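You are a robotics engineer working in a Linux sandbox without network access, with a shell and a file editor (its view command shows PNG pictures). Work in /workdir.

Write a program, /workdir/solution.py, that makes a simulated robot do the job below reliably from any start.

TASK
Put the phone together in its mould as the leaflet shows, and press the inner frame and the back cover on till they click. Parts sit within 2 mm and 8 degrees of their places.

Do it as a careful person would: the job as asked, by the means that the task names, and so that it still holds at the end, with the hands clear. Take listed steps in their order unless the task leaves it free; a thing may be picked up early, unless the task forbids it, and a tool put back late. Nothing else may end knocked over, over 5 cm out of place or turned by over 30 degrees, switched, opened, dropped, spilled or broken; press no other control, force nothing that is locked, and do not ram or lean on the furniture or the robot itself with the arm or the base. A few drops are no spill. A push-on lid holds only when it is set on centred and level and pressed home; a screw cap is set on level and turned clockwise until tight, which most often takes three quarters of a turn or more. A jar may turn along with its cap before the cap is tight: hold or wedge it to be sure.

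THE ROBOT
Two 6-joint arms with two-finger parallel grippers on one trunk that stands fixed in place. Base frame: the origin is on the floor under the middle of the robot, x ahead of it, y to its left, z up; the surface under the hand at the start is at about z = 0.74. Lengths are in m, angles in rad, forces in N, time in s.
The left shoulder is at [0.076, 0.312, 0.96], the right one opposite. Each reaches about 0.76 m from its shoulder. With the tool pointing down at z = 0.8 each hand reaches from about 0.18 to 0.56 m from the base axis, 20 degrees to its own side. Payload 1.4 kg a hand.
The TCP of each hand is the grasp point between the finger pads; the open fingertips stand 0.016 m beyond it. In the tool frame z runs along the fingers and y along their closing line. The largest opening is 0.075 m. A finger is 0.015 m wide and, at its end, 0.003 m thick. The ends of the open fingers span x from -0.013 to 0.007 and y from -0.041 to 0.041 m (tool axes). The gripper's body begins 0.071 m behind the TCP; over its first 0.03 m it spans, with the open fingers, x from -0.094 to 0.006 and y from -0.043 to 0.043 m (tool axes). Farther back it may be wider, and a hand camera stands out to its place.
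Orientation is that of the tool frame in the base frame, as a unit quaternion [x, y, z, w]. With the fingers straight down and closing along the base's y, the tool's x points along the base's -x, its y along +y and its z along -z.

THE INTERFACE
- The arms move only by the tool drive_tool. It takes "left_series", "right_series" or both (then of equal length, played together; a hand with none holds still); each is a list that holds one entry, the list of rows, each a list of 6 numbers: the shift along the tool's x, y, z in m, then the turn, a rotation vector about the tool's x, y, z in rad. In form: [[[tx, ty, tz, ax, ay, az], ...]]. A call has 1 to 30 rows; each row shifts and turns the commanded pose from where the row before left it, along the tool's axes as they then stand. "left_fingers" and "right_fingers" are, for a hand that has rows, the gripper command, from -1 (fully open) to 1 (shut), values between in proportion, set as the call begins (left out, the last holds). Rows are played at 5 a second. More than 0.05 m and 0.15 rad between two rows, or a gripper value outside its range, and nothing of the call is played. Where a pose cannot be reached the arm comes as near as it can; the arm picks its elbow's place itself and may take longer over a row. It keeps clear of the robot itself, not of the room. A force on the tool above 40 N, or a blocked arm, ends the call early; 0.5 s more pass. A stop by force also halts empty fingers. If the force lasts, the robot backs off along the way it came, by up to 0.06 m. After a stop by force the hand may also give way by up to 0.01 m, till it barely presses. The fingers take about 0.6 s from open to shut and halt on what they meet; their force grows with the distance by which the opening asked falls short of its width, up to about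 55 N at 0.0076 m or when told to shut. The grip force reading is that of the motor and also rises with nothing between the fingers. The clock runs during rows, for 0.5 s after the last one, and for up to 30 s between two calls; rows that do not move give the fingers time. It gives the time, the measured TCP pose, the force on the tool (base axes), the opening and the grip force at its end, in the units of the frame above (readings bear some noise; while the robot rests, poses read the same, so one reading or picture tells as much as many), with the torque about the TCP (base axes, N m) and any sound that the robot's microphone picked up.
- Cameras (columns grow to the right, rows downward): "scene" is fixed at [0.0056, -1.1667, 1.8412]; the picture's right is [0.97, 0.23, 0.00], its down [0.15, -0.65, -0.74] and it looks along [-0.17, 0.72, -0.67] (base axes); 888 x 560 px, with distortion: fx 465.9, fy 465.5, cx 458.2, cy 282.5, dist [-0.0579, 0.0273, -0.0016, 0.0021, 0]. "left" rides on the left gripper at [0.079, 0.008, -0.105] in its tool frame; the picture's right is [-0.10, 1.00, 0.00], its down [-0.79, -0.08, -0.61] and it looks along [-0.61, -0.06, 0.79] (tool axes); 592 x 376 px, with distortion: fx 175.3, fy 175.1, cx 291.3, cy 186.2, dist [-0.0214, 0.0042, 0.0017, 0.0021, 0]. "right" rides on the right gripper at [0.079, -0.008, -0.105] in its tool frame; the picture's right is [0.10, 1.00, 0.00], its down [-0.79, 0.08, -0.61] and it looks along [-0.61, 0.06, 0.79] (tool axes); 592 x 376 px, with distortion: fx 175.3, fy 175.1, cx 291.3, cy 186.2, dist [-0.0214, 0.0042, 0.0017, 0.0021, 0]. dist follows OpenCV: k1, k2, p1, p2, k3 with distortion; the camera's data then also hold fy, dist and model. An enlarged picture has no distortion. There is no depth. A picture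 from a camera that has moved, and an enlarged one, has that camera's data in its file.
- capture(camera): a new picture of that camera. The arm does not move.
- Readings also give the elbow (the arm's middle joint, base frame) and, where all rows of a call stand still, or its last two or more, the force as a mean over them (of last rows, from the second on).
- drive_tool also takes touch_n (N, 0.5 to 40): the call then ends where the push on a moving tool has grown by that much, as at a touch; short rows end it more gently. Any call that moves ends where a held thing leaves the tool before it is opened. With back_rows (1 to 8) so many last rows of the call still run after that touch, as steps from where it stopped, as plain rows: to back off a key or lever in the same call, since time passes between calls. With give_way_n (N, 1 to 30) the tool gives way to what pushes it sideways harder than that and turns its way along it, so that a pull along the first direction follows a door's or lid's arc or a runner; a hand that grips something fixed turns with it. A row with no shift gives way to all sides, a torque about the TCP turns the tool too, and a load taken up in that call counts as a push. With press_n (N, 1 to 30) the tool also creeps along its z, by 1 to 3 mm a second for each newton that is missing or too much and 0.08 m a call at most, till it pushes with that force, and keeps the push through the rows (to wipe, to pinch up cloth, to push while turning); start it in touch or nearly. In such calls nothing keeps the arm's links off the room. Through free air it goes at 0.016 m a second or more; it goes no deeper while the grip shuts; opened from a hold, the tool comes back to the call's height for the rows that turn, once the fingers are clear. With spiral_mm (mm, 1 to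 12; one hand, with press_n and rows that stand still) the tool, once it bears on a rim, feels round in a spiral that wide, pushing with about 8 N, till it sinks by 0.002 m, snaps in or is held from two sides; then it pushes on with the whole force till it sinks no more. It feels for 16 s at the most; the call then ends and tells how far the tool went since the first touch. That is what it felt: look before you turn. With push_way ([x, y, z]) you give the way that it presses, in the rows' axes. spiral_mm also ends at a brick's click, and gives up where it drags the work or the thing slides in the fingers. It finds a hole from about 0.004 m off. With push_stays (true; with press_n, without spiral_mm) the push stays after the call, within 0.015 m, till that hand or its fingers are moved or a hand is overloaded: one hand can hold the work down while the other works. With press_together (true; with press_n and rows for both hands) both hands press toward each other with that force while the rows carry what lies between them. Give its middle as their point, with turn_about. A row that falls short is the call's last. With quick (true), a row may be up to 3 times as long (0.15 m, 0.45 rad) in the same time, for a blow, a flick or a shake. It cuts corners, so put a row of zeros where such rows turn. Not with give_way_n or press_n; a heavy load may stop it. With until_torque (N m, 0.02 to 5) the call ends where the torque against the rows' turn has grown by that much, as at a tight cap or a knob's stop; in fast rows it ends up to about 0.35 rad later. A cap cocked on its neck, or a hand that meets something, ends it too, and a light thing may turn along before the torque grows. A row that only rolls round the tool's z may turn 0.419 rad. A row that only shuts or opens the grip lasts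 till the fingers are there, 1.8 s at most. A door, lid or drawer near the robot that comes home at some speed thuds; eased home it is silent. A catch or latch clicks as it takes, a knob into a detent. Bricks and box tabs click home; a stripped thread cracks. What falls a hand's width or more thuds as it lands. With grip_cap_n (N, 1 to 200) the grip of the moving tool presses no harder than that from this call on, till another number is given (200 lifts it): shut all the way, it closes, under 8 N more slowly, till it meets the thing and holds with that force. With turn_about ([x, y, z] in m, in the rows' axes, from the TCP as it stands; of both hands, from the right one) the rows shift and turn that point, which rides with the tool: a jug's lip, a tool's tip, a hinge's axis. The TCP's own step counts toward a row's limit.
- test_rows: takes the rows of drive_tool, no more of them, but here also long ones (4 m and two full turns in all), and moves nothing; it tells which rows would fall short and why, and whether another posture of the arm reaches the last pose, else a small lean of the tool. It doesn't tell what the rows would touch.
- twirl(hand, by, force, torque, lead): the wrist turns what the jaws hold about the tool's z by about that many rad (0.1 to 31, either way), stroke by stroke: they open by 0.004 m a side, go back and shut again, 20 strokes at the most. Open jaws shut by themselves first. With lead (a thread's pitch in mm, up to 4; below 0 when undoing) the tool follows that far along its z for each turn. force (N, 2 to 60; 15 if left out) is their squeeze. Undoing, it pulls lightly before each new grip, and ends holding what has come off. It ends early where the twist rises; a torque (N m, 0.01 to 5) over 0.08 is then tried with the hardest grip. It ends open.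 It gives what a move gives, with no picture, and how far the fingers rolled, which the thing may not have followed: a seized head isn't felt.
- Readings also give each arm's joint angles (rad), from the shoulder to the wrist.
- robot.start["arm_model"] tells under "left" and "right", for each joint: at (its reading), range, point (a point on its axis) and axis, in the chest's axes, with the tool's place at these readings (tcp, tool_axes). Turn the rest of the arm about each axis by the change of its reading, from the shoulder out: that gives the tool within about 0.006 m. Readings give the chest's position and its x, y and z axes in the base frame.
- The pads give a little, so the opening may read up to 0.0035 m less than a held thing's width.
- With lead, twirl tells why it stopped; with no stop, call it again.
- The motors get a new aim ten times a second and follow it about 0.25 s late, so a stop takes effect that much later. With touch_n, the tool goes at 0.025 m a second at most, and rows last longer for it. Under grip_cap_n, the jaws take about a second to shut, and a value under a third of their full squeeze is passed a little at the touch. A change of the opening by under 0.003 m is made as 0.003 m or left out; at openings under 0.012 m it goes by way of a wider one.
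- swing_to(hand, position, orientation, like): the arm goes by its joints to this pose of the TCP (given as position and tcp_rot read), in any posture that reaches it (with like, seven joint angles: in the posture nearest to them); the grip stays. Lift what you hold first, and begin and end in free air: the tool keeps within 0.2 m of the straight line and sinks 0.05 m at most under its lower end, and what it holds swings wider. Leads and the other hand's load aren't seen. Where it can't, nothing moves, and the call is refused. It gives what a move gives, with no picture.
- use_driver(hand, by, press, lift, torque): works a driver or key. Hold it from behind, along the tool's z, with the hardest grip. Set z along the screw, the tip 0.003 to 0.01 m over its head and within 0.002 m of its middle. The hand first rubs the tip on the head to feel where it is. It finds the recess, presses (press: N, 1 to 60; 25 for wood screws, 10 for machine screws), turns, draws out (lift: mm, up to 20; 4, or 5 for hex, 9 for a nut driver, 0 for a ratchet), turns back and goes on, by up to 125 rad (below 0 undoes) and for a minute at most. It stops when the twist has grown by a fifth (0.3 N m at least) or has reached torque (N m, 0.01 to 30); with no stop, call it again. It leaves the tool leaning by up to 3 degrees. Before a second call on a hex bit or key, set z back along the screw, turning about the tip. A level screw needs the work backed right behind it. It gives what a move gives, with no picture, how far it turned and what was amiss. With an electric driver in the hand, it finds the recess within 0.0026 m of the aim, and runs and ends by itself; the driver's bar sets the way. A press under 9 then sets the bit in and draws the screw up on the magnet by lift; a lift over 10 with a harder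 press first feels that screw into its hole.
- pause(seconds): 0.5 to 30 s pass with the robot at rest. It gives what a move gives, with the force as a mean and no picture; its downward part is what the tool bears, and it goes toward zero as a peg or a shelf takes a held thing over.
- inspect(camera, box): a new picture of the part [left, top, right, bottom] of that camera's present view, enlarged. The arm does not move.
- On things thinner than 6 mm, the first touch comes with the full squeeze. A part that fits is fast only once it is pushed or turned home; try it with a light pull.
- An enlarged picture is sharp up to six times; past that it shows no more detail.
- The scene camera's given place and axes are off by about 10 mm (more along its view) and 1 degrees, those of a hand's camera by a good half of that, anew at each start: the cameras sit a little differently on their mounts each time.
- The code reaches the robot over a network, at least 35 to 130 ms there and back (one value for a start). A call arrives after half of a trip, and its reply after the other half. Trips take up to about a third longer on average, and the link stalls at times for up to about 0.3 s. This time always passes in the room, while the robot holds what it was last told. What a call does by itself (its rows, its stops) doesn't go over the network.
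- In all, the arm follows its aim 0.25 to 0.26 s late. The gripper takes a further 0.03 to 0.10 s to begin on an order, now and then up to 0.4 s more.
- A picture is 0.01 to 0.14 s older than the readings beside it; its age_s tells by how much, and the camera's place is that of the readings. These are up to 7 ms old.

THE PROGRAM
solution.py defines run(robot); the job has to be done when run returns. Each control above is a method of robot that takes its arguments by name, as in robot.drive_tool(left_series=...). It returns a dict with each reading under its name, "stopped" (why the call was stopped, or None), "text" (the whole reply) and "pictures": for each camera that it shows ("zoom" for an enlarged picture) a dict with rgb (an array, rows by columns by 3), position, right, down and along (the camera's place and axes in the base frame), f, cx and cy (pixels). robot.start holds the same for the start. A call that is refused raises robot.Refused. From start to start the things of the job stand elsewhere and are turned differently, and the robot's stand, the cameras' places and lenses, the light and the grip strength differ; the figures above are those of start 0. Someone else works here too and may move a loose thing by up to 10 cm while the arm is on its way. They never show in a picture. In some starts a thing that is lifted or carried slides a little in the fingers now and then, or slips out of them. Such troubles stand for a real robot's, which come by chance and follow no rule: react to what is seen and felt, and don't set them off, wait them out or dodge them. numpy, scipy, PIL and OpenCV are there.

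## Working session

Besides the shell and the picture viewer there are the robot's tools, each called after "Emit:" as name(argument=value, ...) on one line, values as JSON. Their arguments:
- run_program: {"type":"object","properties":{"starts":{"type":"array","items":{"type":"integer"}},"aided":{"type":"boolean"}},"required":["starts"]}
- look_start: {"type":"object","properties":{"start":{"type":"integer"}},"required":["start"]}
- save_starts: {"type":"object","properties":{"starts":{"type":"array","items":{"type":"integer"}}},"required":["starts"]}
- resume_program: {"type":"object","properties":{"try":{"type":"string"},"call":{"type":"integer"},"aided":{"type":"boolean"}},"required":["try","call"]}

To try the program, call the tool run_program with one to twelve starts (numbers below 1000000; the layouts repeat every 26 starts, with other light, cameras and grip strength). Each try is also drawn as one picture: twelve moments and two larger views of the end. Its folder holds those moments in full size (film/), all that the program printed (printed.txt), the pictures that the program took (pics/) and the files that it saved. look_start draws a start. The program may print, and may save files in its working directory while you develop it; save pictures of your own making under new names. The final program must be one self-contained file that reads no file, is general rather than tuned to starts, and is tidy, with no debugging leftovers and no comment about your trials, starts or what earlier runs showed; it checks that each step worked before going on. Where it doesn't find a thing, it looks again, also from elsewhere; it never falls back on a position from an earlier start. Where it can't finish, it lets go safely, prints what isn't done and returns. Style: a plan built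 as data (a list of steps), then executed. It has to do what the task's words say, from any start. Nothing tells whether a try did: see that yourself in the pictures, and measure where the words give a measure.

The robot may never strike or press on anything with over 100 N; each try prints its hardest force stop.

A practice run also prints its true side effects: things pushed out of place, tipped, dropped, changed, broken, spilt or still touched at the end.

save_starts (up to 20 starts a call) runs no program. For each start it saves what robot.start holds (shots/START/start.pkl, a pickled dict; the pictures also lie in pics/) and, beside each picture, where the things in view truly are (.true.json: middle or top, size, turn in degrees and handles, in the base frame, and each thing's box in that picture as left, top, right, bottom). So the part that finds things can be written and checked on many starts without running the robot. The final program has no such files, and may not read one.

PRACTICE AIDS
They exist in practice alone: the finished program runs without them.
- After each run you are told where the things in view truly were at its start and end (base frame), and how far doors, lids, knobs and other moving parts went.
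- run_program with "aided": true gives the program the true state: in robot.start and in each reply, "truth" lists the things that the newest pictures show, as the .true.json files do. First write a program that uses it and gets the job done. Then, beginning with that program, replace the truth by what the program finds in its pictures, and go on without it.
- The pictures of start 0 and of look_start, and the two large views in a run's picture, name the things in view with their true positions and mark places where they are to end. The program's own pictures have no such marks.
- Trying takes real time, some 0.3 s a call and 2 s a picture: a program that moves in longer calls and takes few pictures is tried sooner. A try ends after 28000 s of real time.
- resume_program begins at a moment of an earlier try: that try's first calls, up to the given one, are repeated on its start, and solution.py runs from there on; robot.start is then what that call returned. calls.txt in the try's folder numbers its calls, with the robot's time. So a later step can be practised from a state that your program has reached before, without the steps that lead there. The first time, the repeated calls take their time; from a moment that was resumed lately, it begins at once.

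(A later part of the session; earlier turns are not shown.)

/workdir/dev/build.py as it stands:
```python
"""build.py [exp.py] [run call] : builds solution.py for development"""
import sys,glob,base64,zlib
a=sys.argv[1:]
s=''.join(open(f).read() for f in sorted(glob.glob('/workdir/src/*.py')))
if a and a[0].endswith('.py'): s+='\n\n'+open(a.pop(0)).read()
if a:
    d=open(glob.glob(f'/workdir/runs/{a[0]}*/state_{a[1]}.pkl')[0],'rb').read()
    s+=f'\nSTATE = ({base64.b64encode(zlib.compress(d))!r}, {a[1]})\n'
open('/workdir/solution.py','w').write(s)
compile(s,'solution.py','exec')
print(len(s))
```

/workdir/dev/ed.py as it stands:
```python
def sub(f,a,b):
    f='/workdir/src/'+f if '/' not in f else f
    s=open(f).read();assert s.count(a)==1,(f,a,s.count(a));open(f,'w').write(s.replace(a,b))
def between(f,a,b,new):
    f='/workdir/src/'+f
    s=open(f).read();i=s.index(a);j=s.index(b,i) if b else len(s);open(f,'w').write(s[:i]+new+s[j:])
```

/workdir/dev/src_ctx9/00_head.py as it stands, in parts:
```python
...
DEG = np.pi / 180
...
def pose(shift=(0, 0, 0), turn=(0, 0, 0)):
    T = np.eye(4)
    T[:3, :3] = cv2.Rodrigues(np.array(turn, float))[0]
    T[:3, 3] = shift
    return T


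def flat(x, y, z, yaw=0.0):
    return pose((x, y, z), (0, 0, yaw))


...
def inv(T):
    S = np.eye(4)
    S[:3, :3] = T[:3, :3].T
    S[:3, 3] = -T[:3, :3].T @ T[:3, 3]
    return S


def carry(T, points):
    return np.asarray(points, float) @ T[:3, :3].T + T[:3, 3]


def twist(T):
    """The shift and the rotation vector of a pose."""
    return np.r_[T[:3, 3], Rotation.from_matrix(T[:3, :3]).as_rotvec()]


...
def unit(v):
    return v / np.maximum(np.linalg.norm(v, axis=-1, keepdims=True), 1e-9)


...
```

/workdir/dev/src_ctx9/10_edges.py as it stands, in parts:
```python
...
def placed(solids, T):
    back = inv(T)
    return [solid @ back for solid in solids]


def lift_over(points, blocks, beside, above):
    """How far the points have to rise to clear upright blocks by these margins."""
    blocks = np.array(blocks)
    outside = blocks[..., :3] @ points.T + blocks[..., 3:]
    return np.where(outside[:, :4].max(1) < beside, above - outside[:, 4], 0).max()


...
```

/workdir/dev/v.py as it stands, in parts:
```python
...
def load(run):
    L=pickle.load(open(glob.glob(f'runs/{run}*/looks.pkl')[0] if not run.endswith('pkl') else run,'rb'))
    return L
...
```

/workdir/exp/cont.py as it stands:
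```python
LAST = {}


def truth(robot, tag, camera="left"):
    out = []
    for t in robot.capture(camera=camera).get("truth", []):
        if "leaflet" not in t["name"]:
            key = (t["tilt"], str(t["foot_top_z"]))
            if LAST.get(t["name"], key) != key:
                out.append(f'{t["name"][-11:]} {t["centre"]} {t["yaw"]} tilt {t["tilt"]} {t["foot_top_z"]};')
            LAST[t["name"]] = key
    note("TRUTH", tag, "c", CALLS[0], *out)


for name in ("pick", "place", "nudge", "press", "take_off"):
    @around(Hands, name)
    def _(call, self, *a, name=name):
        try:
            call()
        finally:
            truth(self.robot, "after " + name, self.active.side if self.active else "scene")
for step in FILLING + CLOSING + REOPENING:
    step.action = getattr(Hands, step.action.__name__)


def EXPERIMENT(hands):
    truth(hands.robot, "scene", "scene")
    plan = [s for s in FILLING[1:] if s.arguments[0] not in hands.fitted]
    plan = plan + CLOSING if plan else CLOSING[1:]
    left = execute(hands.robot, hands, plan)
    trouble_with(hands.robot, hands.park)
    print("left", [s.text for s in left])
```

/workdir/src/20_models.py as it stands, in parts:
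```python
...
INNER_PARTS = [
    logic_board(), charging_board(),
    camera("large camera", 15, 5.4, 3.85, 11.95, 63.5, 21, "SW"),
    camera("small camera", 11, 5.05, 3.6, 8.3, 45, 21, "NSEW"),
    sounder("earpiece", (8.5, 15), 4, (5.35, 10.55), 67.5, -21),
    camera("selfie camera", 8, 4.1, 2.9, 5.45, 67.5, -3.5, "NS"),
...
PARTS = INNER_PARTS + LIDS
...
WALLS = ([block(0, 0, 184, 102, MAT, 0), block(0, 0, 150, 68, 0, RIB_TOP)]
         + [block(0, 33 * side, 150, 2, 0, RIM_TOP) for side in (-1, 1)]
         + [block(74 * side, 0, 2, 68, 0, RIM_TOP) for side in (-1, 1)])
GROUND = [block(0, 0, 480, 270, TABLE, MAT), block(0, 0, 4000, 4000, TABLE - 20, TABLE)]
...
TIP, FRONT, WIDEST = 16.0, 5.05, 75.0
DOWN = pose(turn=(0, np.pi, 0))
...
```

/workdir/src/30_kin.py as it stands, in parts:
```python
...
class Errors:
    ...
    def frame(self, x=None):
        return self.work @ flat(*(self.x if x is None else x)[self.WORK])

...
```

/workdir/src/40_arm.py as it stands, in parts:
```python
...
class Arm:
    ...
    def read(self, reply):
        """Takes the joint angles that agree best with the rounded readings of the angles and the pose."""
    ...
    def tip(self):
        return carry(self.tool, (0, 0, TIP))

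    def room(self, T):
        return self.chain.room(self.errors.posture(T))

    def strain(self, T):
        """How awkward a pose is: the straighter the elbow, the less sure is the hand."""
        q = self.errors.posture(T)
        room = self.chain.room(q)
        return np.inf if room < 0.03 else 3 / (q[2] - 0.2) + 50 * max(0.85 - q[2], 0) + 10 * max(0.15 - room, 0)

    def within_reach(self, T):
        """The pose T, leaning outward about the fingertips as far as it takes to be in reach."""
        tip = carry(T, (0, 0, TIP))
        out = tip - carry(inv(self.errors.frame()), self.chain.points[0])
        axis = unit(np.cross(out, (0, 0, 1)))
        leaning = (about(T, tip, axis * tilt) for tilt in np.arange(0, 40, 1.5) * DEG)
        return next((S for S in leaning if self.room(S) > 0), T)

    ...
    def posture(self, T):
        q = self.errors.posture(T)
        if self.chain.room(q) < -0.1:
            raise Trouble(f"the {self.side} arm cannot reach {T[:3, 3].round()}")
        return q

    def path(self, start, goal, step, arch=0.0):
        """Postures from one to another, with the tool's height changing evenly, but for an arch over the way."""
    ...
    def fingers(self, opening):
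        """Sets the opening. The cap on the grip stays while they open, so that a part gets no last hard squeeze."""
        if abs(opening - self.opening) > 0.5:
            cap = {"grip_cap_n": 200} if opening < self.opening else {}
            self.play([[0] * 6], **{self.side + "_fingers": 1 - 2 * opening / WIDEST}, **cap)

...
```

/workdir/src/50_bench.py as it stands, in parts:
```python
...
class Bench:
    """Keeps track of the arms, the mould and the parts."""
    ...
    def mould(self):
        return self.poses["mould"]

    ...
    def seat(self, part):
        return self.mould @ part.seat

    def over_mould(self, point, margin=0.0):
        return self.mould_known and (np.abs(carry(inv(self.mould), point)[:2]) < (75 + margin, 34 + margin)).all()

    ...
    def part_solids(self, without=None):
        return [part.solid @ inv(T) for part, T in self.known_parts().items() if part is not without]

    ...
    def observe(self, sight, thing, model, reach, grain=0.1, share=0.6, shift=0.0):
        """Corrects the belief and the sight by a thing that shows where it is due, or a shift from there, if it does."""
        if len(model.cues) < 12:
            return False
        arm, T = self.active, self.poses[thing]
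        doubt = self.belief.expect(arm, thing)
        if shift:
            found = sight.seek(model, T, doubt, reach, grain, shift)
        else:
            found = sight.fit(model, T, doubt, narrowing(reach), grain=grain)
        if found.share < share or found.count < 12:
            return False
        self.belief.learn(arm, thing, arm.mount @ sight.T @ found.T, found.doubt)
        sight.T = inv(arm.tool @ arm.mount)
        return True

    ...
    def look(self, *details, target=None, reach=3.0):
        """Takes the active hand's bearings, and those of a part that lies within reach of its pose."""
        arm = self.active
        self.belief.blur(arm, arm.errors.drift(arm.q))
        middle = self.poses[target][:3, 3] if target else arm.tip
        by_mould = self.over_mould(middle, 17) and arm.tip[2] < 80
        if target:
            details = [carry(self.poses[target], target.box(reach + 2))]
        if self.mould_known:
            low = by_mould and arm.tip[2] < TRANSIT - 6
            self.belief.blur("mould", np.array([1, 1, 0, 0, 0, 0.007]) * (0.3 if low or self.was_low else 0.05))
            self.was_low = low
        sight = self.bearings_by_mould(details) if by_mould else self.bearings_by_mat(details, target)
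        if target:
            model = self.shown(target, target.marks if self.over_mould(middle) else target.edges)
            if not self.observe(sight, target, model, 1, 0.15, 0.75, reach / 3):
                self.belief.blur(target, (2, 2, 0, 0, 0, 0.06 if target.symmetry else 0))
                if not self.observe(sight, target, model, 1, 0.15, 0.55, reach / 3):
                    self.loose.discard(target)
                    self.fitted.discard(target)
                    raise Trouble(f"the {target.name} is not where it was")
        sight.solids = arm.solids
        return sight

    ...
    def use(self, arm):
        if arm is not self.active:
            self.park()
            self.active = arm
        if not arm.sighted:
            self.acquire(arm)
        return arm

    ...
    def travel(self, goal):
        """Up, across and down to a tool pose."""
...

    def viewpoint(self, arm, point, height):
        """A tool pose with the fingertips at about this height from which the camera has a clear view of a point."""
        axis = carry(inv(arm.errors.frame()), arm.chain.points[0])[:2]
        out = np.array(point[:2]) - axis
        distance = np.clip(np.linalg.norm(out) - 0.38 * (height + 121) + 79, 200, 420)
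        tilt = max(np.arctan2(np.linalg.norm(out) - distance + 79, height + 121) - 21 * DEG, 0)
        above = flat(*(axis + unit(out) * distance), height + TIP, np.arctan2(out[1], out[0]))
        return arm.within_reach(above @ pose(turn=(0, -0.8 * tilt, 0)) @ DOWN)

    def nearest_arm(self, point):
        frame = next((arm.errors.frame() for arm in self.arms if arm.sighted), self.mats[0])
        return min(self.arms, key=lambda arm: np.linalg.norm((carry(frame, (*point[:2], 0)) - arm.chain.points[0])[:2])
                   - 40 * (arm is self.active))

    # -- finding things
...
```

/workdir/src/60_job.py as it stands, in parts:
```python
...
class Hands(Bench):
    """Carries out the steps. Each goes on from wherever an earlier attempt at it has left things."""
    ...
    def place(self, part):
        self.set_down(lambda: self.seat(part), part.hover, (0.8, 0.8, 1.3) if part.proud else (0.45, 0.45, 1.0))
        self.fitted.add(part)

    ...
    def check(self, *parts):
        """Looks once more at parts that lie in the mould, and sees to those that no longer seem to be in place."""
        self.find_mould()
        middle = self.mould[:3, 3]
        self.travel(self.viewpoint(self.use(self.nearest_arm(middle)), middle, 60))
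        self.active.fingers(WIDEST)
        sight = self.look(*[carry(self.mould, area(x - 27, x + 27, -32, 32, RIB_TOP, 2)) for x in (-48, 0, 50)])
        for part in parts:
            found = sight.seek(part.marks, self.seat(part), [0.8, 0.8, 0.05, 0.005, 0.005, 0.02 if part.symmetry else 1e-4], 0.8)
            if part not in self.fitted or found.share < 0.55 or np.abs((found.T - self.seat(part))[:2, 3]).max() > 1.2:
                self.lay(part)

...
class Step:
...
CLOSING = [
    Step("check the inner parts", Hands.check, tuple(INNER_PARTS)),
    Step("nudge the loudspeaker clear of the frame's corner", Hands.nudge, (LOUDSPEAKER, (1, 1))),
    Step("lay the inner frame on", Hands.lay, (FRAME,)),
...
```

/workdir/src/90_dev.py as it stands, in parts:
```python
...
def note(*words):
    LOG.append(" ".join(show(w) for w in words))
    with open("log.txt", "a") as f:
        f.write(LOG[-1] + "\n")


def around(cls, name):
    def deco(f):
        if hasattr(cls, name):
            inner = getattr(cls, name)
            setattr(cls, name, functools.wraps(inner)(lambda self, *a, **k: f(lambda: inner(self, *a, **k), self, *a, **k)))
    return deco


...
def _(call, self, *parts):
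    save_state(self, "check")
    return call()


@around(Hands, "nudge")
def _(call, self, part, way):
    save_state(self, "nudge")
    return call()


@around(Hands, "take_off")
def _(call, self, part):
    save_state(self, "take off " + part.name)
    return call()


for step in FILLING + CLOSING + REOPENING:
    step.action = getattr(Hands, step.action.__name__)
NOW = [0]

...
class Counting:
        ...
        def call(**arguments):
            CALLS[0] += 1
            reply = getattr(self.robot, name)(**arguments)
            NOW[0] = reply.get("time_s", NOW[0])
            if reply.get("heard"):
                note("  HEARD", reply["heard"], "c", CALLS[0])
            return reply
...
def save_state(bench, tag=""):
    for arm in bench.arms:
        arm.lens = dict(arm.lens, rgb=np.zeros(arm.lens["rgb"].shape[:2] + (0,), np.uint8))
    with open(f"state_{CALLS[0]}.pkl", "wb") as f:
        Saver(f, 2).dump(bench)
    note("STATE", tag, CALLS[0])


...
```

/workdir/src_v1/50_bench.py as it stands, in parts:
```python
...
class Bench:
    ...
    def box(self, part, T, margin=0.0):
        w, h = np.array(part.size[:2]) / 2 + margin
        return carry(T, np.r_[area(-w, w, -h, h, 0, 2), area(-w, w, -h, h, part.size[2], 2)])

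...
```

View /workdir/pics/a.png

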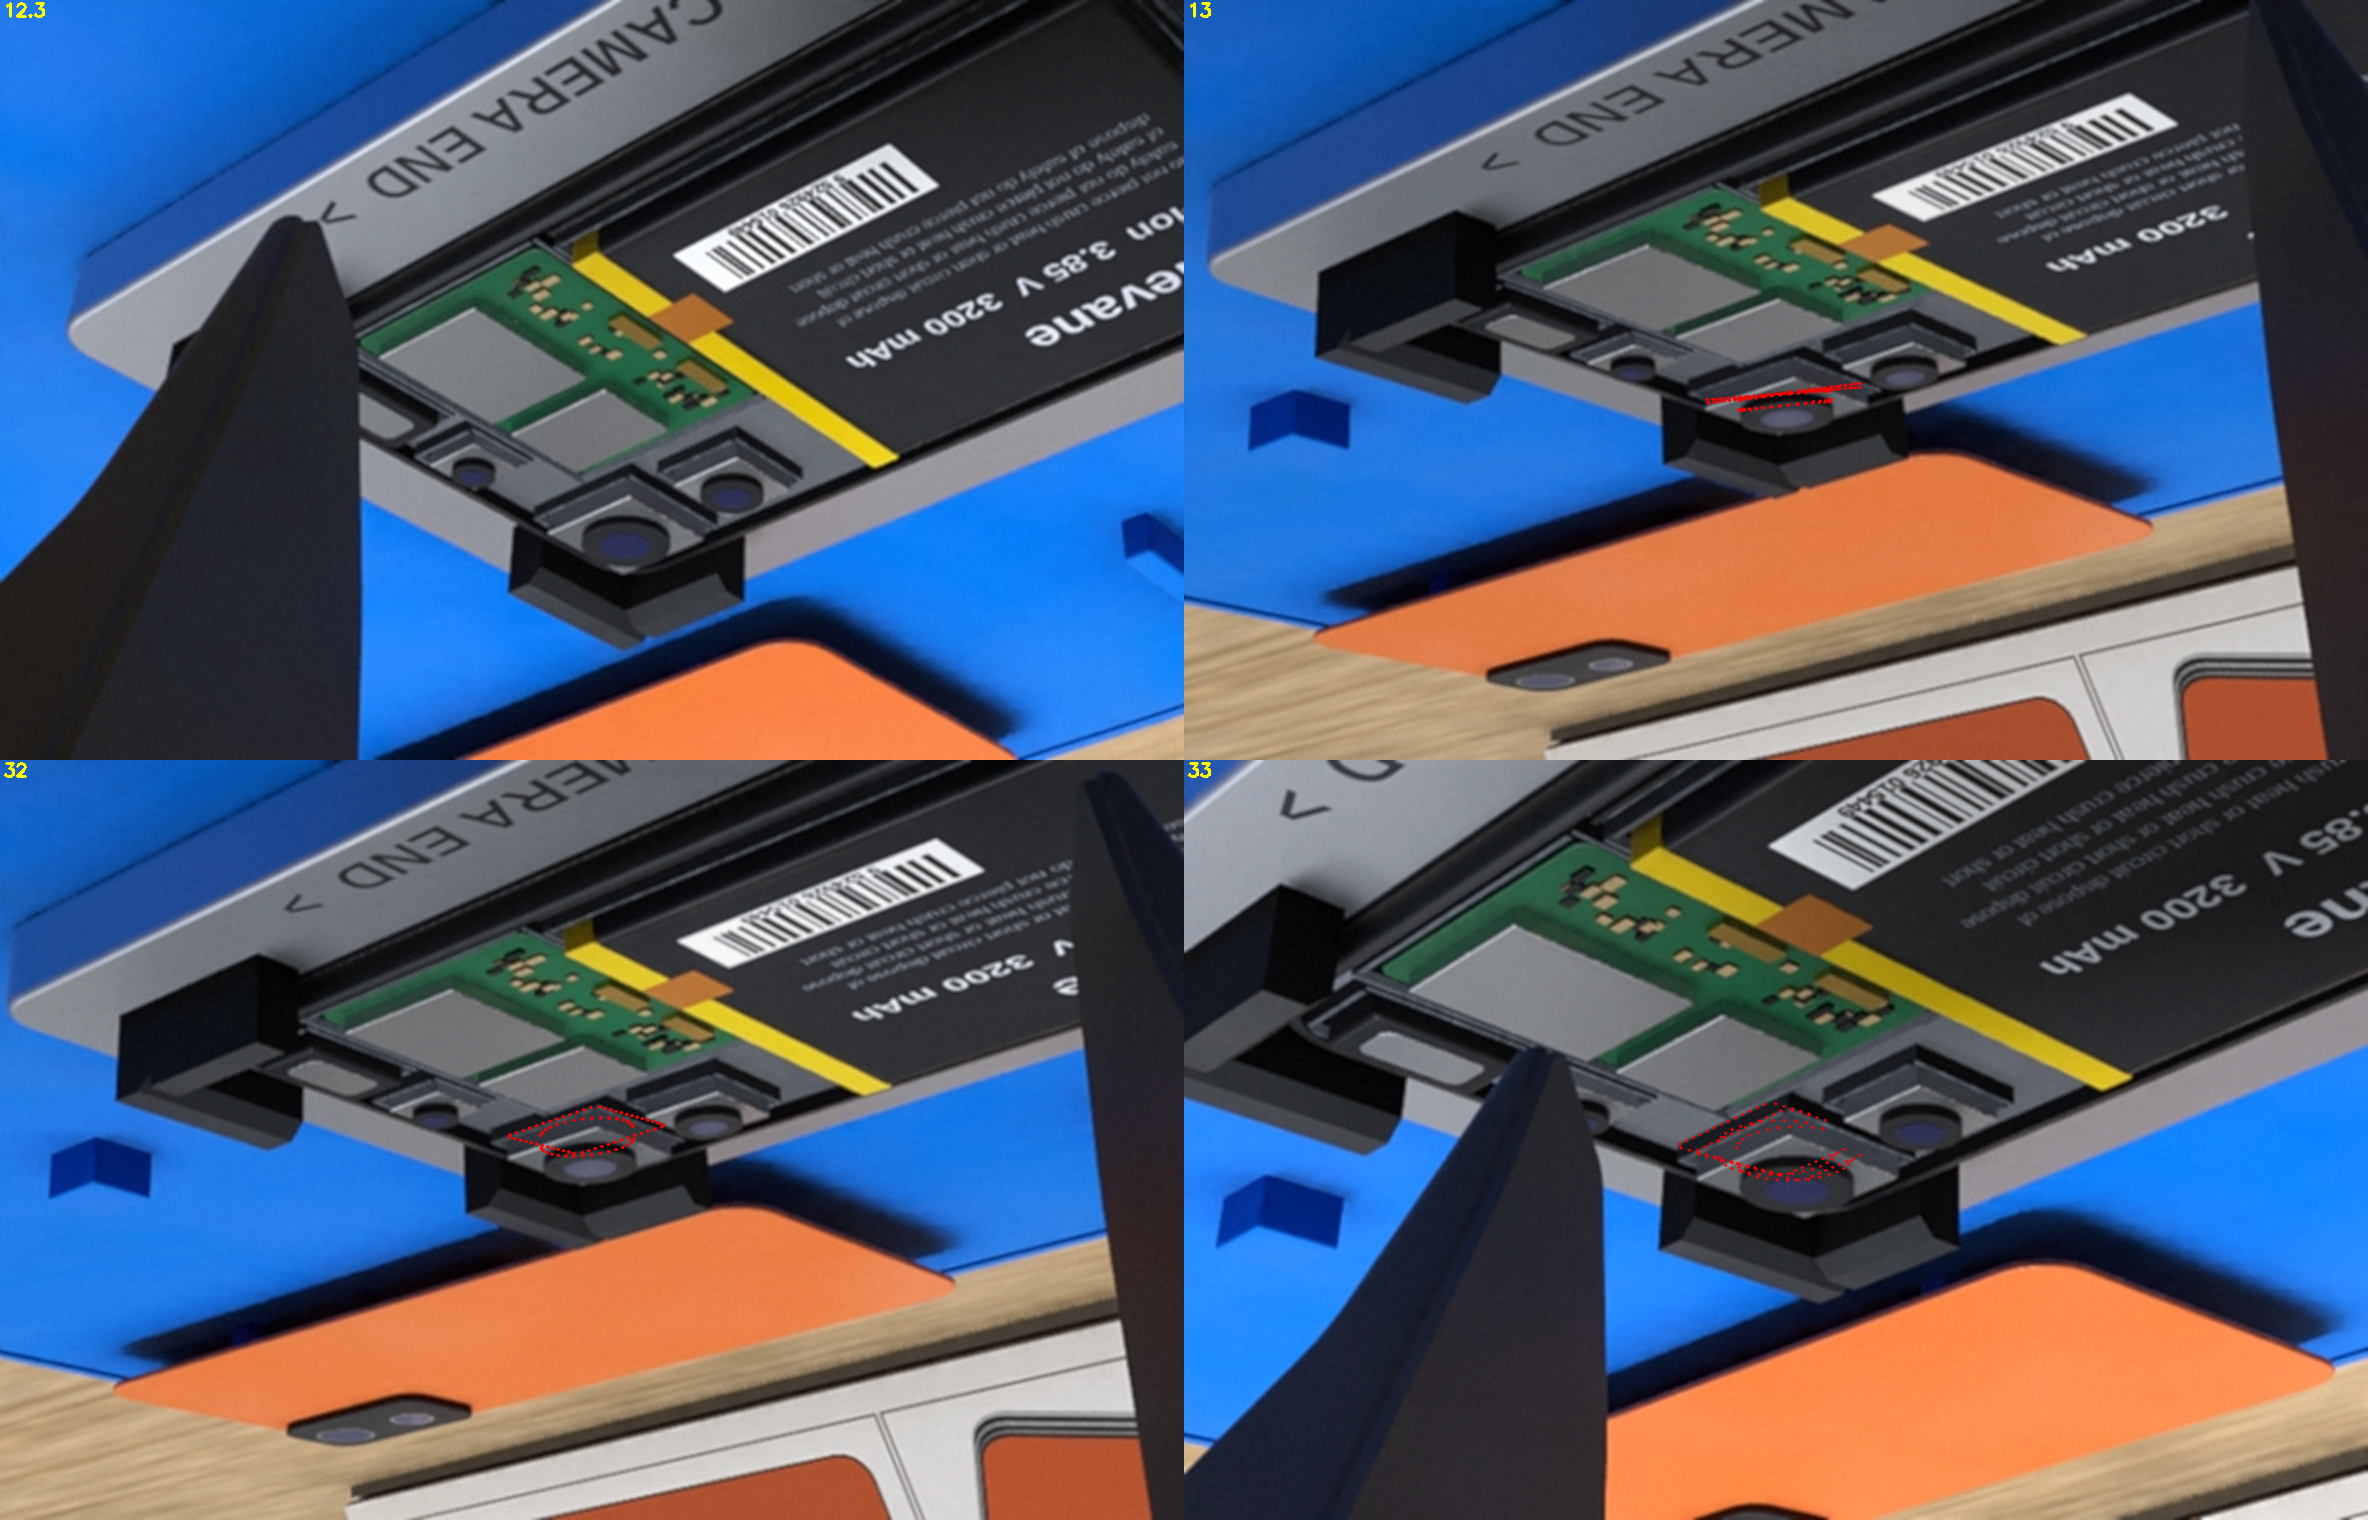

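```bash
cd /workdir; python3 - <<'E'
import sys
sys.path.insert(0,'dev')
from ed import *
f='50_bench.py'
between(f,'    def viewpoint(self','    def nearest_arm','''    def viewpoint(self, arm, point, height):
        """A tool pose with the fingertips at this height from which the camera sees a point steeply, clear of the fingers."""
        axis = carry(inv(arm.errors.frame()), arm.chain.points[0])[:2]
        out = np.array(point[:2]) - axis
        for tilt in np.arange(0, 40, 2) * DEG:
            lean = pose((0, 0, height), (0, -tilt, 0)) @ pose((0, 0, TIP)) @ DOWN
            x, _, z = (lean @ arm.mount)[:3, 3]
            distance = max(np.linalg.norm(out) - x - z * np.tan(22 * DEG + tilt), 200)
            T = flat(*(axis + unit(out) * distance), 0, np.arctan2(out[1], out[0])) @ lean
            if distance < 400 or arm.strain(T) < 5:
                break
        return arm.within_reach(T)

''')
sub(f,'''        middle = self.poses[target][:3, 3] if target else arm.tip
        by_mould = self.over_mould(middle, 17) and arm.tip[2] < 80
        if target:
            details = [carry(self.poses[target], target.box(reach + 2))]
''','''        if target:
            details = [carry(self.poses[target], target.box(reach + 2))]
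        middle = details[0].mean(0) if details else arm.tip
        by_mould = self.over_mould(middle, 17) and arm.tip[2] < 80
''')
sub(f,'''            return False
        level = min(''','''            return False
        if lift_over(carry(T, [part.top]), GROUND + placed(WALLS, self.mould) + self.part_solids(part), 0, 0) > 0:
            return False
        level = min(''')
f='60_job.py'
between(f,'        middle = self.mould[:3, 3]\n','        for part in parts:','''        points = np.concatenate([carry(self.seat(part), part.box(3)) for part in parts])
        self.travel(self.viewpoint(self.use(self.nearest_arm(points.mean(0))), points.mean(0), 45))
        self.active.fingers(WIDEST)
        sight = self.look(points)
''')
sub(f,'''    Step("check the inner parts", Hands.check, tuple(INNER_PARTS)),
''','''    Step("check the parts at the camera end", Hands.check, tuple(part for part in INNER_PARTS if part.place[0] > 0)),
    Step("check the other parts", Hands.check, tuple(part for part in INNER_PARTS if part.place[0] < 0)),
''')
sub('90_dev.py','''    save_state(self, "check")
    return call()
''','''    save_state(self, "check")
    CHECKING[0] = True
    try:
        return call()
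    finally:
        CHECKING[0] = False


CHECKING = [False]


@around(Sight, "seek")
def _(call, self, model, T, *a, **k):
    found = call()
    part = next((p for p in PARTS if p.marks is model), None)
    if CHECKING[0] and part:
        note("     check", part, "%.2f/%d" % (found.share, found.count), twist(inv(T) @ found.T))
    return found
''')
s=open('exp/cont.py').read().replace('CLOSING[1:]','CLOSING');open('exp/cont.py','w').write(s)
E
cat > dev/vp.py <<'E'
from common import *
class R:
    def swing_to(s,**k): return s.start
L={4:(393,-65,-90),0:(443,85,-90),9:(493,-15,-90),20:(493,35,-90),18:(493,135,-90),3:(430,338,-45)}
for s in L:
    r=R();r.start=pickle.load(open(f'shots/{s}/start.pkl','rb'));x,y,a=L[s]
    W=flat(x,y,753,a*DEG)@pose((0,20,0))
    Bench.find_mats=lambda self:[W]
    b=Hands(r);print(s)
    for p,h in [((0,0),150),((-140,0),150),((140,0),150),((190,90),150),((0,90),150),((-190,-90),150),((63,1),31),((-59,-4),31),((55,-20),45),((0,88),31),((-148,85),31),((148,85),31)]:
        arm=b.nearest_arm(p);t=time.time();T=b.viewpoint(arm,p,h);c=(T@arm.mount)[:3,3];ray=c-np.r_[p,0]
        print('  ',p,h,arm.side[0],'tilt %.0f elev %.0f range %.0f elbow %.2f room %.2f cpu %.2f'%(np.arccos(-T[2,2])/DEG,np.arcsin(unit(ray)[2])/DEG,np.linalg.norm(ray),arm.errors.posture(T)[2],arm.room(T),time.time()-t))
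E
python3 dev/vp.py
```

```text
4
   (0, 0) 150 r tilt 0 elev 68 range 292 elbow 1.16 room 0.23 cpu 0.00
   (-140, 0) 150 l tilt 0 elev 68 range 292 elbow 1.20 room 0.25 cpu 0.00
   (140, 0) 150 r tilt 0 elev 68 range 292 elbow 1.54 room 0.37 cpu 0.00
   (190, 90) 150 r tilt 0 elev 68 range 292 elbow 0.97 room 0.15 cpu 0.00
   (0, 90) 150 r tilt 8 elev 60 range 299 elbow 0.99 room 0.29 cpu 0.01
   (-190, -90) 150 l tilt 0 elev 68 range 292 elbow 1.80 room 0.43 cpu 0.00
   (63, 1) 31 r tilt 0 elev 68 range 164 elbow 1.32 room 0.58 cpu 0.00
   (-59, -4) 31 r tilt 4 elev 64 range 163 elbow 0.93 room 0.46 cpu 0.00
   (55, -20) 45 r tilt 0 elev 68 range 179 elbow 1.45 room 0.60 cpu 0.00
   (0, 88) 31 r tilt 12 elev 56 range 160 elbow 0.89 room 0.57 cpu 0.02
   (-148, 85) 31 l tilt 10 elev 58 range 161 elbow 0.90 room 0.54 cpu 0.01
   (148, 85) 31 r tilt 2 elev 66 range 163 elbow 0.94 room 0.43 cpu 0.00
0
   (0, 0) 150 l tilt 2 elev 66 range 293 elbow 1.00 room 0.20 cpu 0.00
   (-140, 0) 150 l tilt 0 elev 68 range 292 elbow 1.26 room 0.27 cpu 0.00
   (140, 0) 150 r tilt 4 elev 64 range 295 elbow 0.99 room 0.23 cpu 0.00
   (190, 90) 150 r tilt 10 elev 58 range 301 elbow 0.86 room 0.27 cpu 0.02
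   (0, 90) 150 l tilt 12 elev 56 range 304 elbow 0.94 room 0.34 cpu 0.02
   (-190, -90) 150 l tilt 0 elev 68 range 292 elbow 1.80 room 0.43 cpu 0.00
   (63, 1) 31 l tilt 10 elev 58 range 161 elbow 0.88 room 0.53 cpu 0.01
   (-59, -4) 31 l tilt 0 elev 68 range 164 elbow 1.03 room 0.44 cpu 0.00
   (55, -20) 45 l tilt 6 elev 62 range 178 elbow 0.96 room 0.47 cpu 0.01
   (0, 88) 31 l tilt 20 elev 48 range 158 elbow 0.93 room 0.63 cpu 0.03
   (-148, 85) 31 l tilt 10 elev 58 range 161 elbow 0.85 room 0.52 cpu 0.01
   (148, 85) 31 r tilt 20 elev 48 range 158 elbow 0.85 room 0.55 cpu 0.03
9
   (0, 0) 150 r tilt 12 elev 56 range 304 elbow 0.97 room 0.35 cpu 0.02
   (-140, 0) 150 l tilt 4 elev 64 range 295 elbow 0.84 room 0.16 cpu 0.01
   (140, 0) 150 r tilt 4 elev 64 range 295 elbow 0.95 room 0.21 cpu 0.01
   (190, 90) 150 r tilt 14 elev 54 range 307 elbow 0.97 room 0.39 cpu 0.02
   (0, 90) 150 r tilt 20 elev 48 range 318 elbow 0.86 room 0.45 cpu 0.03
   (-190, -90) 150 l tilt 0 elev 68 range 292 elbow 1.43 room 0.33 cpu 0.00
   (63, 1) 31 r tilt 14 elev 54 range 160 elbow 0.94 room 0.63 cpu 0.02
   (-59, -4) 31 l tilt 16 elev 52 range 159 elbow 0.92 room 0.62 cpu 0.02
   (55, -20) 45 r tilt 10 elev 58 range 177 elbow 0.95 room 0.54 cpu 0.01
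   (0, 88) 31 r tilt 34 elev 34 range 156 elbow 0.85 room 0.55 cpu 0.05
   (-148, 85) 31 l tilt 26 elev 42 range 157 elbow 0.95 room 0.65 cpu 0.04
   (148, 85) 31 r tilt 24 elev 44 range 157 elbow 0.94 room 0.64 cpu 0.03
20
   (0, 0) 150 l tilt 10 elev 58 range 301 elbow 0.91 room 0.29 cpu 0.02
   (-140, 0) 150 l tilt 2 elev 66 range 293 elbow 0.86 room 0.14 cpu 0.00
   (140, 0) 150 r tilt 6 elev 62 range 297 elbow 0.92 room 0.23 cpu 0.01
   (190, 90) 150 r tilt 14 elev 54 range 307 elbow 0.86 room 0.34 cpu 0.02
   (0, 90) 150 l tilt 20 elev 48 range 318 elbow 0.96 room 0.50 cpu 0.03
   (-190, -90) 150 l tilt 0 elev 68 range 292 elbow 1.51 room 0.36 cpu 0.00
   (63, 1) 31 r tilt 18 elev 50 range 159 elbow 0.89 room 0.59 cpu 0.03
   (-59, -4) 31 l tilt 12 elev 56 range 160 elbow 0.95 room 0.60 cpu 0.02
   (55, -20) 45 r tilt 14 elev 54 range 177 elbow 0.90 room 0.59 cpu 0.02
   (0, 88) 31 l tilt 34 elev 34 range 156 elbow 0.95 room 0.65 cpu 0.05
   (-148, 85) 31 l tilt 22 elev 46 range 158 elbow 0.87 room 0.57 cpu 0.03
   (148, 85) 31 r tilt 26 elev 42 range 157 elbow 0.88 room 0.58 cpu 0.04
18
   (0, 0) 150 l tilt 4 elev 64 range 295 elbow 0.88 room 0.18 cpu 0.01
   (-140, 0) 150 l tilt 0 elev 68 range 292 elbow 0.88 room 0.12 cpu 0.00
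   (140, 0) 150 r tilt 12 elev 56 range 304 elbow 0.91 room 0.33 cpu 0.02
   (190, 90) 150 r tilt 18 elev 50 range 314 elbow 0.86 room 0.42 cpu 0.03
   (0, 90) 150 l tilt 16 elev 52 range 310 elbow 0.98 room 0.43 cpu 0.02
   (-190, -90) 150 l tilt 0 elev 68 range 292 elbow 1.55 room 0.37 cpu 0.00
   (63, 1) 31 l tilt 14 elev 54 range 160 elbow 0.90 room 0.60 cpu 0.02
   (-59, -4) 31 l tilt 4 elev 64 range 163 elbow 0.87 room 0.43 cpu 0.00
   (55, -20) 45 l tilt 8 elev 60 range 177 elbow 0.88 room 0.47 cpu 0.01
   (0, 88) 31 l tilt 26 elev 42 range 157 elbow 0.93 room 0.63 cpu 0.04
   (-148, 85) 31 l tilt 20 elev 48 range 158 elbow 0.90 room 0.60 cpu 0.03
   (148, 85) 31 r tilt 34 elev 34 range 156 elbow 0.87 room 0.57 cpu 0.05
3
   (0, 0) 150 l tilt 0 elev 68 range 292 elbow 1.41 room 0.32 cpu 0.00
   (-140, 0) 150 l tilt 0 elev 68 range 292 elbow 1.76 room 0.43 cpu 0.00
   (140, 0) 150 l tilt 4 elev 64 range 295 elbow 0.85 room 0.16 cpu 0.01
   (190, 90) 150 l tilt 18 elev 50 range 314 elbow 1.00 room 0.48 cpu 0.03
   (0, 90) 150 l tilt 2 elev 66 range 293 elbow 0.94 room 0.17 cpu 0.00
   (-190, -90) 150 l tilt 0 elev 69 range 289 elbow 2.14 room 0.46 cpu 0.00
   (63, 1) 31 l tilt 0 elev 68 range 164 elbow 1.02 room 0.43 cpu 0.00
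   (-59, -4) 31 l tilt 0 elev 68 range 164 elbow 1.60 room 0.70 cpu 0.00
   (55, -20) 45 l tilt 0 elev 68 range 179 elbow 1.23 room 0.50 cpu 0.00
   (0, 88) 31 l tilt 4 elev 64 range 163 elbow 0.88 room 0.44 cpu 0.00
   (-148, 85) 31 l tilt 0 elev 68 range 164 elbow 1.25 room 0.54 cpu 0.00
   (148, 85) 31 l tilt 22 elev 46 range 158 elbow 0.90 room 0.60 cpu 0.04
```

```bash
cd /workdir; python3 dev/build.py
```

```text
95486
```

Emit:
run_program(starts=[139,144,148,150,133,142,136,145])

```text
start 139: the program ran to its end; ended at 1120 s after 709 calls; force stops 0; side effects: none; picture: runs/046_start139/film.png
truly, at the start (base frame, m): green logic board middle [0.438, -0.165, 0.752], turned -87.0 degrees; yellow charging board middle [0.438, 0.125, 0.752], turned -94.0 degrees; large rear camera middle [0.498, -0.155, 0.753], turned -84.0 degrees; small rear camera middle [0.498, -0.215, 0.753], turned -92.0 degrees; earpiece middle [0.413, -0.22, 0.752], turned -94.0 degrees; loudspeaker middle [0.438, 0.185, 0.752], turned -84.0 degrees; slim battery middle [0.601, -0.015, 0.752], turned -87.0 degrees; dark blue inner frame middle [0.598, 0.133, 0.752], turned -90.0 degrees; orange back cover middle [0.598, -0.163, 0.752], turned -90.0 degrees
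truly, at the end (base frame, m): green logic board middle [0.482, -0.059, 0.757], turned -90.0 degrees; yellow charging board middle [0.509, 0.045, 0.758], turned -90.0 degrees; large rear camera middle [0.514, -0.078, 0.758], turned -89.0 degrees; small rear camera middle [0.514, -0.059, 0.758], turned -90.0 degrees; earpiece middle [0.472, -0.082, 0.757], turned -90.0 degrees; loudspeaker middle [0.472, 0.044, 0.758], turned -90.0 degrees; slim battery middle [0.493, -0.006, 0.758], turned -90.0 degrees; dark blue inner frame middle [0.493, -0.015, 0.759], turned -90.0 degrees; orange back cover middle [0.493, -0.015, 0.763], turned -90.0 degrees
The phone is put together.

start 144: the program ran to its end; ended at 994 s after 607 calls; force stops 0; side effects: none; picture: runs/046_start144/film.png
truly, at the start (base frame, m): green logic board middle [0.438, -0.165, 0.752], turned -87.0 degrees; yellow charging board middle [0.438, 0.125, 0.752], turned -94.0 degrees; large rear camera middle [0.498, -0.155, 0.753], turned -84.0 degrees; small rear camera middle [0.498, -0.215, 0.753], turned -92.0 degrees; earpiece middle [0.413, -0.22, 0.752], turned -94.0 degrees; loudspeaker middle [0.438, 0.185, 0.752], turned -84.0 degrees; slim battery middle [0.601, -0.015, 0.752], turned -87.0 degrees; dark blue inner frame middle [0.598, 0.133, 0.752], turned -90.0 degrees; orange back cover middle [0.598, -0.163, 0.752], turned -90.0 degrees; stripped phone chassis middle [0.493, -0.015, 0.755], turned -90.0 degrees; aluminium phone mould middle [0.493, -0.015, 0.753], turned -90.0 degrees; blue parts mat middle [0.513, -0.015, 0.745], turned -90.0 degrees
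truly, at the end (base frame, m): green logic board middle [0.481, -0.061, 0.757], turned -90.0 degrees; yellow charging board middle [0.509, 0.043, 0.758], turned -90.0 degrees; large rear camera middle [0.513, -0.079, 0.758], turned -90.0 degrees; small rear camera middle [0.513, -0.061, 0.758], turned -90.0 degrees; earpiece middle [0.471, -0.084, 0.757], turned -90.0 degrees; loudspeaker middle [0.471, 0.043, 0.758], turned -90.0 degrees; slim battery middle [0.492, -0.008, 0.758], turned -90.0 degrees; dark blue inner frame middle [0.492, -0.016, 0.759], turned -90.0 degrees; orange back cover middle [0.492, -0.016, 0.763], turned -90.0 degrees
Trouble: the right arm was stopped: stopped in row 11 (right hand): the held thing left the tool; the commanded pose is now the measured one
Trouble: the right arm was stopped: stopped in row 6 (right hand): the arm was blocked (hand on something outside); the commanded pose is now the measured one
The phone is put together.

start 148: the program ran to its end; ended at 1105 s after 701 calls; force stops 0; side effects: none; picture: runs/046_start148/film.png
truly, at the start (base frame, m): green logic board middle [0.438, -0.015, 0.752], turned -87.0 degrees; yellow charging board middle [0.438, 0.275, 0.752], turned -94.0 degrees; large rear camera middle [0.498, -0.005, 0.753], turned -84.0 degrees; small rear camera middle [0.498, -0.065, 0.753], turned -92.0 degrees; earpiece middle [0.413, -0.07, 0.752], turned -94.0 degrees; loudspeaker middle [0.438, 0.335, 0.752], turned -84.0 degrees; slim battery middle [0.601, 0.135, 0.752], turned -87.0 degrees; dark blue inner frame middle [0.598, 0.283, 0.752], turned -90.0 degrees; orange back cover middle [0.598, -0.013, 0.752], turned -90.0 degrees; stripped phone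 chassis middle [0.493, 0.135, 0.755], turned -90.0 degrees; aluminium phone mould middle [0.493, 0.135, 0.753], turned -90.0 degrees; blue parts mat middle [0.513, 0.135, 0.745], turned -90.0 degrees
truly, at the end (base frame, m): green logic board middle [0.483, 0.09, 0.757], turned -90.0 degrees; yellow charging board middle [0.51, 0.193, 0.758], turned -90.0 degrees; large rear camera middle [0.515, 0.071, 0.758], turned -90.0 degrees; small rear camera middle [0.515, 0.089, 0.758], turned -90.0 degrees; earpiece middle [0.473, 0.067, 0.757], turned -90.0 degrees; loudspeaker middle [0.472, 0.194, 0.758], turned -90.0 degrees; slim battery middle [0.494, 0.142, 0.758], turned -90.0 degrees; dark blue inner frame middle [0.494, 0.134, 0.759], turned -90.0 degrees; orange back cover middle [0.494, 0.134, 0.763], turned -90.0 degrees; stripped phone chassis middle [0.494, 0.134, 0.755], turned -90.0 degrees; aluminium phone mould middle [0.494, 0.134, 0.753], turned -90.0 degrees
Trouble: the fingers did not shut on the logic board
The phone is put together.

start 150: the program ran to its end; ended at 982 s after 602 calls; force stops 0; side effects: none; picture: runs/046_start150/film.png
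truly, at the start (base frame, m): green logic board middle [0.438, -0.115, 0.752], turned -87.0 degrees; yellow charging board middle [0.438, 0.175, 0.752], turned -94.0 degrees; large rear camera middle [0.498, -0.105, 0.753], turned -84.0 degrees; earpiece middle [0.413, -0.17, 0.752], turned -94.0 degrees; loudspeaker middle [0.438, 0.235, 0.752], turned -84.0 degrees; slim battery middle [0.601, 0.035, 0.752], turned -87.0 degrees; dark blue inner frame middle [0.598, 0.183, 0.752], turned -90.0 degrees; orange back cover middle [0.598, -0.113, 0.752], turned -90.0 degrees; stripped phone chassis middle [0.493, 0.035, 0.755], turned -90.0 degrees; aluminium phone mould middle [0.493, 0.035, 0.753], turned -90.0 degrees; blue parts mat middle [0.513, 0.035, 0.745], turned -90.0 degrees
truly, at the end (base frame, m): green logic board middle [0.482, -0.011, 0.757], turned -90.0 degrees; yellow charging board middle [0.509, 0.093, 0.758], turned -90.0 degrees; large rear camera middle [0.514, -0.029, 0.758], turned -90.0 degrees; earpiece middle [0.472, -0.033, 0.757], turned -90.0 degrees; loudspeaker middle [0.471, 0.093, 0.758], turned -90.0 degrees; slim battery middle [0.492, 0.042, 0.758], turned -90.0 degrees; dark blue inner frame middle [0.492, 0.034, 0.759], turned -90.0 degrees; orange back cover middle [0.492, 0.034, 0.763], turned -90.0 degrees
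Trouble: the left arm was stopped: stopped in row 6 (left hand): the arm was blocked (hand on something outside); the commanded pose is now the measured one
The phone is put together.

start 133: the program ran to its end; ended at 1068 s after 679 calls; force stops 0; side effects: none; picture: runs/046_start133/film.png
truly, at the start (base frame, m): green logic board middle [0.497, 0.193, 0.752], turned -42.0 degrees; yellow charging board middle [0.292, 0.398, 0.752], turned -49.0 degrees; large rear camera middle [0.532, 0.243, 0.753], turned -39.0 degrees; earpiece middle [0.518, 0.136, 0.752], turned -49.0 degrees; loudspeaker middle [0.25, 0.441, 0.752], turned -39.0 degrees; vibration motor middle [0.334, 0.441, 0.752], turned -47.0 degrees; slim battery middle [0.506, 0.414, 0.752], turned -42.0 degrees; dark blue inner frame middle [0.4, 0.517, 0.752], turned -45.0 degrees; orange back cover middle [0.609, 0.308, 0.752], turned -45.0 degrees; stripped phone chassis middle [0.43, 0.338, 0.755], turned -45.0 degrees; aluminium phone mould middle [0.43, 0.338, 0.753], turned -45.0 degrees; blue parts mat middle [0.444, 0.352, 0.745], turned -45.0 degrees; phone leaflet middle [0.71, 0.491, 0.873], turned -52.0 degrees
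truly, at the end (base frame, m): green logic board middle [0.453, 0.298, 0.757], turned -45.0 degrees; yellow charging board middle [0.399, 0.391, 0.758], turned -45.0 degrees; earpiece middle [0.462, 0.276, 0.757], turned -45.0 degrees; loudspeaker middle [0.373, 0.364, 0.758], turned -45.0 degrees; vibration motor middle [0.384, 0.376, 0.757], turned -44.0 degrees; slim battery middle [0.423, 0.343, 0.758], turned -45.0 degrees; dark blue inner frame middle [0.429, 0.338, 0.759], turned -45.0 degrees; orange back cover middle [0.429, 0.338, 0.763], turned -45.0 degrees; stripped phone chassis middle [0.429, 0.338, 0.755], turned -45.0 degrees; aluminium phone mould middle [0.43, 0.338, 0.753], turned -45.0 degrees; blue parts mat middle [0.444, 0.352, 0.745], turned -45.0 degrees
The phone is put together.

start 142: the program ran to its end; ended at 850 s after 566 calls; force stops 0; side effects: none; picture: runs/046_start142/film.png
truly, at the start (base frame, m): green logic board middle [0.497, 0.193, 0.752], turned -42.0 degrees; yellow charging board middle [0.292, 0.398, 0.752], turned -49.0 degrees; large rear camera middle [0.532, 0.243, 0.753], turned -39.0 degrees; loudspeaker middle [0.25, 0.441, 0.752], turned -39.0 degrees; vibration motor middle [0.334, 0.441, 0.752], turned -47.0 degrees; slim battery middle [0.506, 0.414, 0.752], turned -42.0 degrees; dark blue inner frame middle [0.4, 0.517, 0.752], turned -45.0 degrees; orange back cover middle [0.609, 0.308, 0.752], turned -45.0 degrees; stripped phone chassis middle [0.43, 0.338, 0.755], turned -45.0 degrees; aluminium phone mould middle [0.43, 0.338, 0.753], turned -45.0 degrees; blue parts mat middle [0.444, 0.352, 0.745], turned -45.0 degrees
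truly, at the end (base frame, m): green logic board middle [0.454, 0.298, 0.757], turned -45.0 degrees; yellow charging board middle [0.4, 0.392, 0.758], turned -45.0 degrees; large rear camera middle [0.49, 0.308, 0.758], turned -45.0 degrees; loudspeaker middle [0.373, 0.365, 0.758], turned -45.0 degrees; vibration motor middle [0.385, 0.377, 0.757], turned -46.0 degrees; slim battery middle [0.424, 0.344, 0.758], turned -45.0 degrees; dark blue inner frame middle [0.43, 0.338, 0.759], turned -45.0 degrees; orange back cover middle [0.43, 0.338, 0.763], turned -45.0 degrees; stripped phone chassis middle [0.43, 0.338, 0.755], turned -45.0 degrees; aluminium phone mould middle [0.43, 0.338, 0.753], turned -45.0 degrees; blue parts mat middle [0.444, 0.352, 0.745], turned -45.0 degrees
The phone is put together.

start 136: the program ran to its end; ended at 1246 s after 796 calls; force stops 0; side effects: none; picture: runs/046_start136/film.png
truly, at the start (base frame, m): green logic board middle [0.438, -0.065, 0.752], turned -87.0 degrees; yellow charging board middle [0.438, 0.225, 0.752], turned -94.0 degrees; large rear camera middle [0.498, -0.055, 0.753], turned -84.0 degrees; small rear camera middle [0.498, -0.115, 0.753], turned -92.0 degrees; earpiece middle [0.413, -0.12, 0.752], turned -94.0 degrees; loudspeaker middle [0.438, 0.285, 0.752], turned -84.0 degrees; slim battery middle [0.601, 0.085, 0.752], turned -87.0 degrees; dark blue inner frame middle [0.598, 0.233, 0.752], turned -90.0 degrees; orange back cover middle [0.598, -0.063, 0.752], turned -90.0 degrees
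truly, at the end (base frame, m): green logic board middle [0.482, 0.04, 0.757], turned -90.0 degrees; yellow charging board middle [0.509, 0.144, 0.758], turned -90.0 degrees; large rear camera middle [0.514, 0.021, 0.758], turned -90.0 degrees; small rear camera middle [0.514, 0.039, 0.758], turned -90.0 degrees; earpiece middle [0.472, 0.017, 0.757], turned -90.0 degrees; loudspeaker middle [0.471, 0.143, 0.758], turned -90.0 degrees; slim battery middle [0.493, 0.093, 0.758], turned -90.0 degrees; dark blue inner frame middle [0.493, 0.085, 0.759], turned -90.0 degrees; orange back cover middle [0.493, 0.085, 0.763], turned -90.0 degrees
Trouble: the fingers have a poor hold on the logic board
Trouble: the small camera is not where it was
Trouble: the mat was not made out
Trouble: the mat was not made out
Trouble: the mat was not made out
Trouble: the back cover is not where it was
The phone is put together.

start 145: the program ran to its end; ended at 842 s after 497 calls; force stops 0; side effects: none; picture: runs/046_start145/film.png
truly, at the start (base frame, m): green logic board middle [0.438, -0.115, 0.752], turned -87.0 degrees; yellow charging board middle [0.438, 0.175, 0.752], turned -94.0 degrees; large rear camera middle [0.498, -0.105, 0.753], turned -84.0 degrees; small rear camera middle [0.498, -0.165, 0.753], turned -92.0 degrees; earpiece middle [0.413, -0.17, 0.752], turned -94.0 degrees; loudspeaker middle [0.438, 0.235, 0.752], turned -84.0 degrees; slim battery middle [0.601, 0.035, 0.752], turned -87.0 degrees; dark blue inner frame middle [0.598, 0.183, 0.752], turned -90.0 degrees; orange back cover middle [0.598, -0.113, 0.752], turned -90.0 degrees; stripped phone chassis middle [0.493, 0.035, 0.755], turned -90.0 degrees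; aluminium phone mould middle [0.493, 0.035, 0.753], turned -90.0 degrees; blue parts mat middle [0.513, 0.035, 0.745], turned -90.0 degrees
truly, at the end (base frame, m): green logic board middle [0.482, -0.01, 0.757], turned -90.0 degrees; yellow charging board middle [0.51, 0.095, 0.758], turned -90.0 degrees; large rear camera middle [0.514, -0.028, 0.758], turned -90.0 degrees; small rear camera middle [0.514, -0.01, 0.758], turned -90.0 degrees; earpiece middle [0.472, -0.032, 0.757], turned -90.0 degrees; loudspeaker middle [0.472, 0.095, 0.758], turned -90.0 degrees; slim battery middle [0.601, 0.035, 0.752], turned -87.0 degrees; dark blue inner frame middle [0.598, 0.183, 0.752], turned -90.0 degrees; orange back cover middle [0.598, -0.113, 0.752], turned -90.0 degrees
Trouble: the fingers have a poor hold on the charging board
Trouble: the mat was not made out
Trouble: the mat was not made out
Trouble: the mat was not made out
Trouble: the mat was not made out
Trouble: the mat was not made out
Trouble: the mat was not made out
Trouble: the mat was not made out
Trouble: the mat was not made out
Trouble: the mat was not made out
Not done: lay the battery in; check the parts at the camera end; check the other parts; nudge the loudspeaker clear of the frame's corner; lay the inner frame on; press the inner frame on; lay the back cover on; press the back cover on; take the hands away
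```

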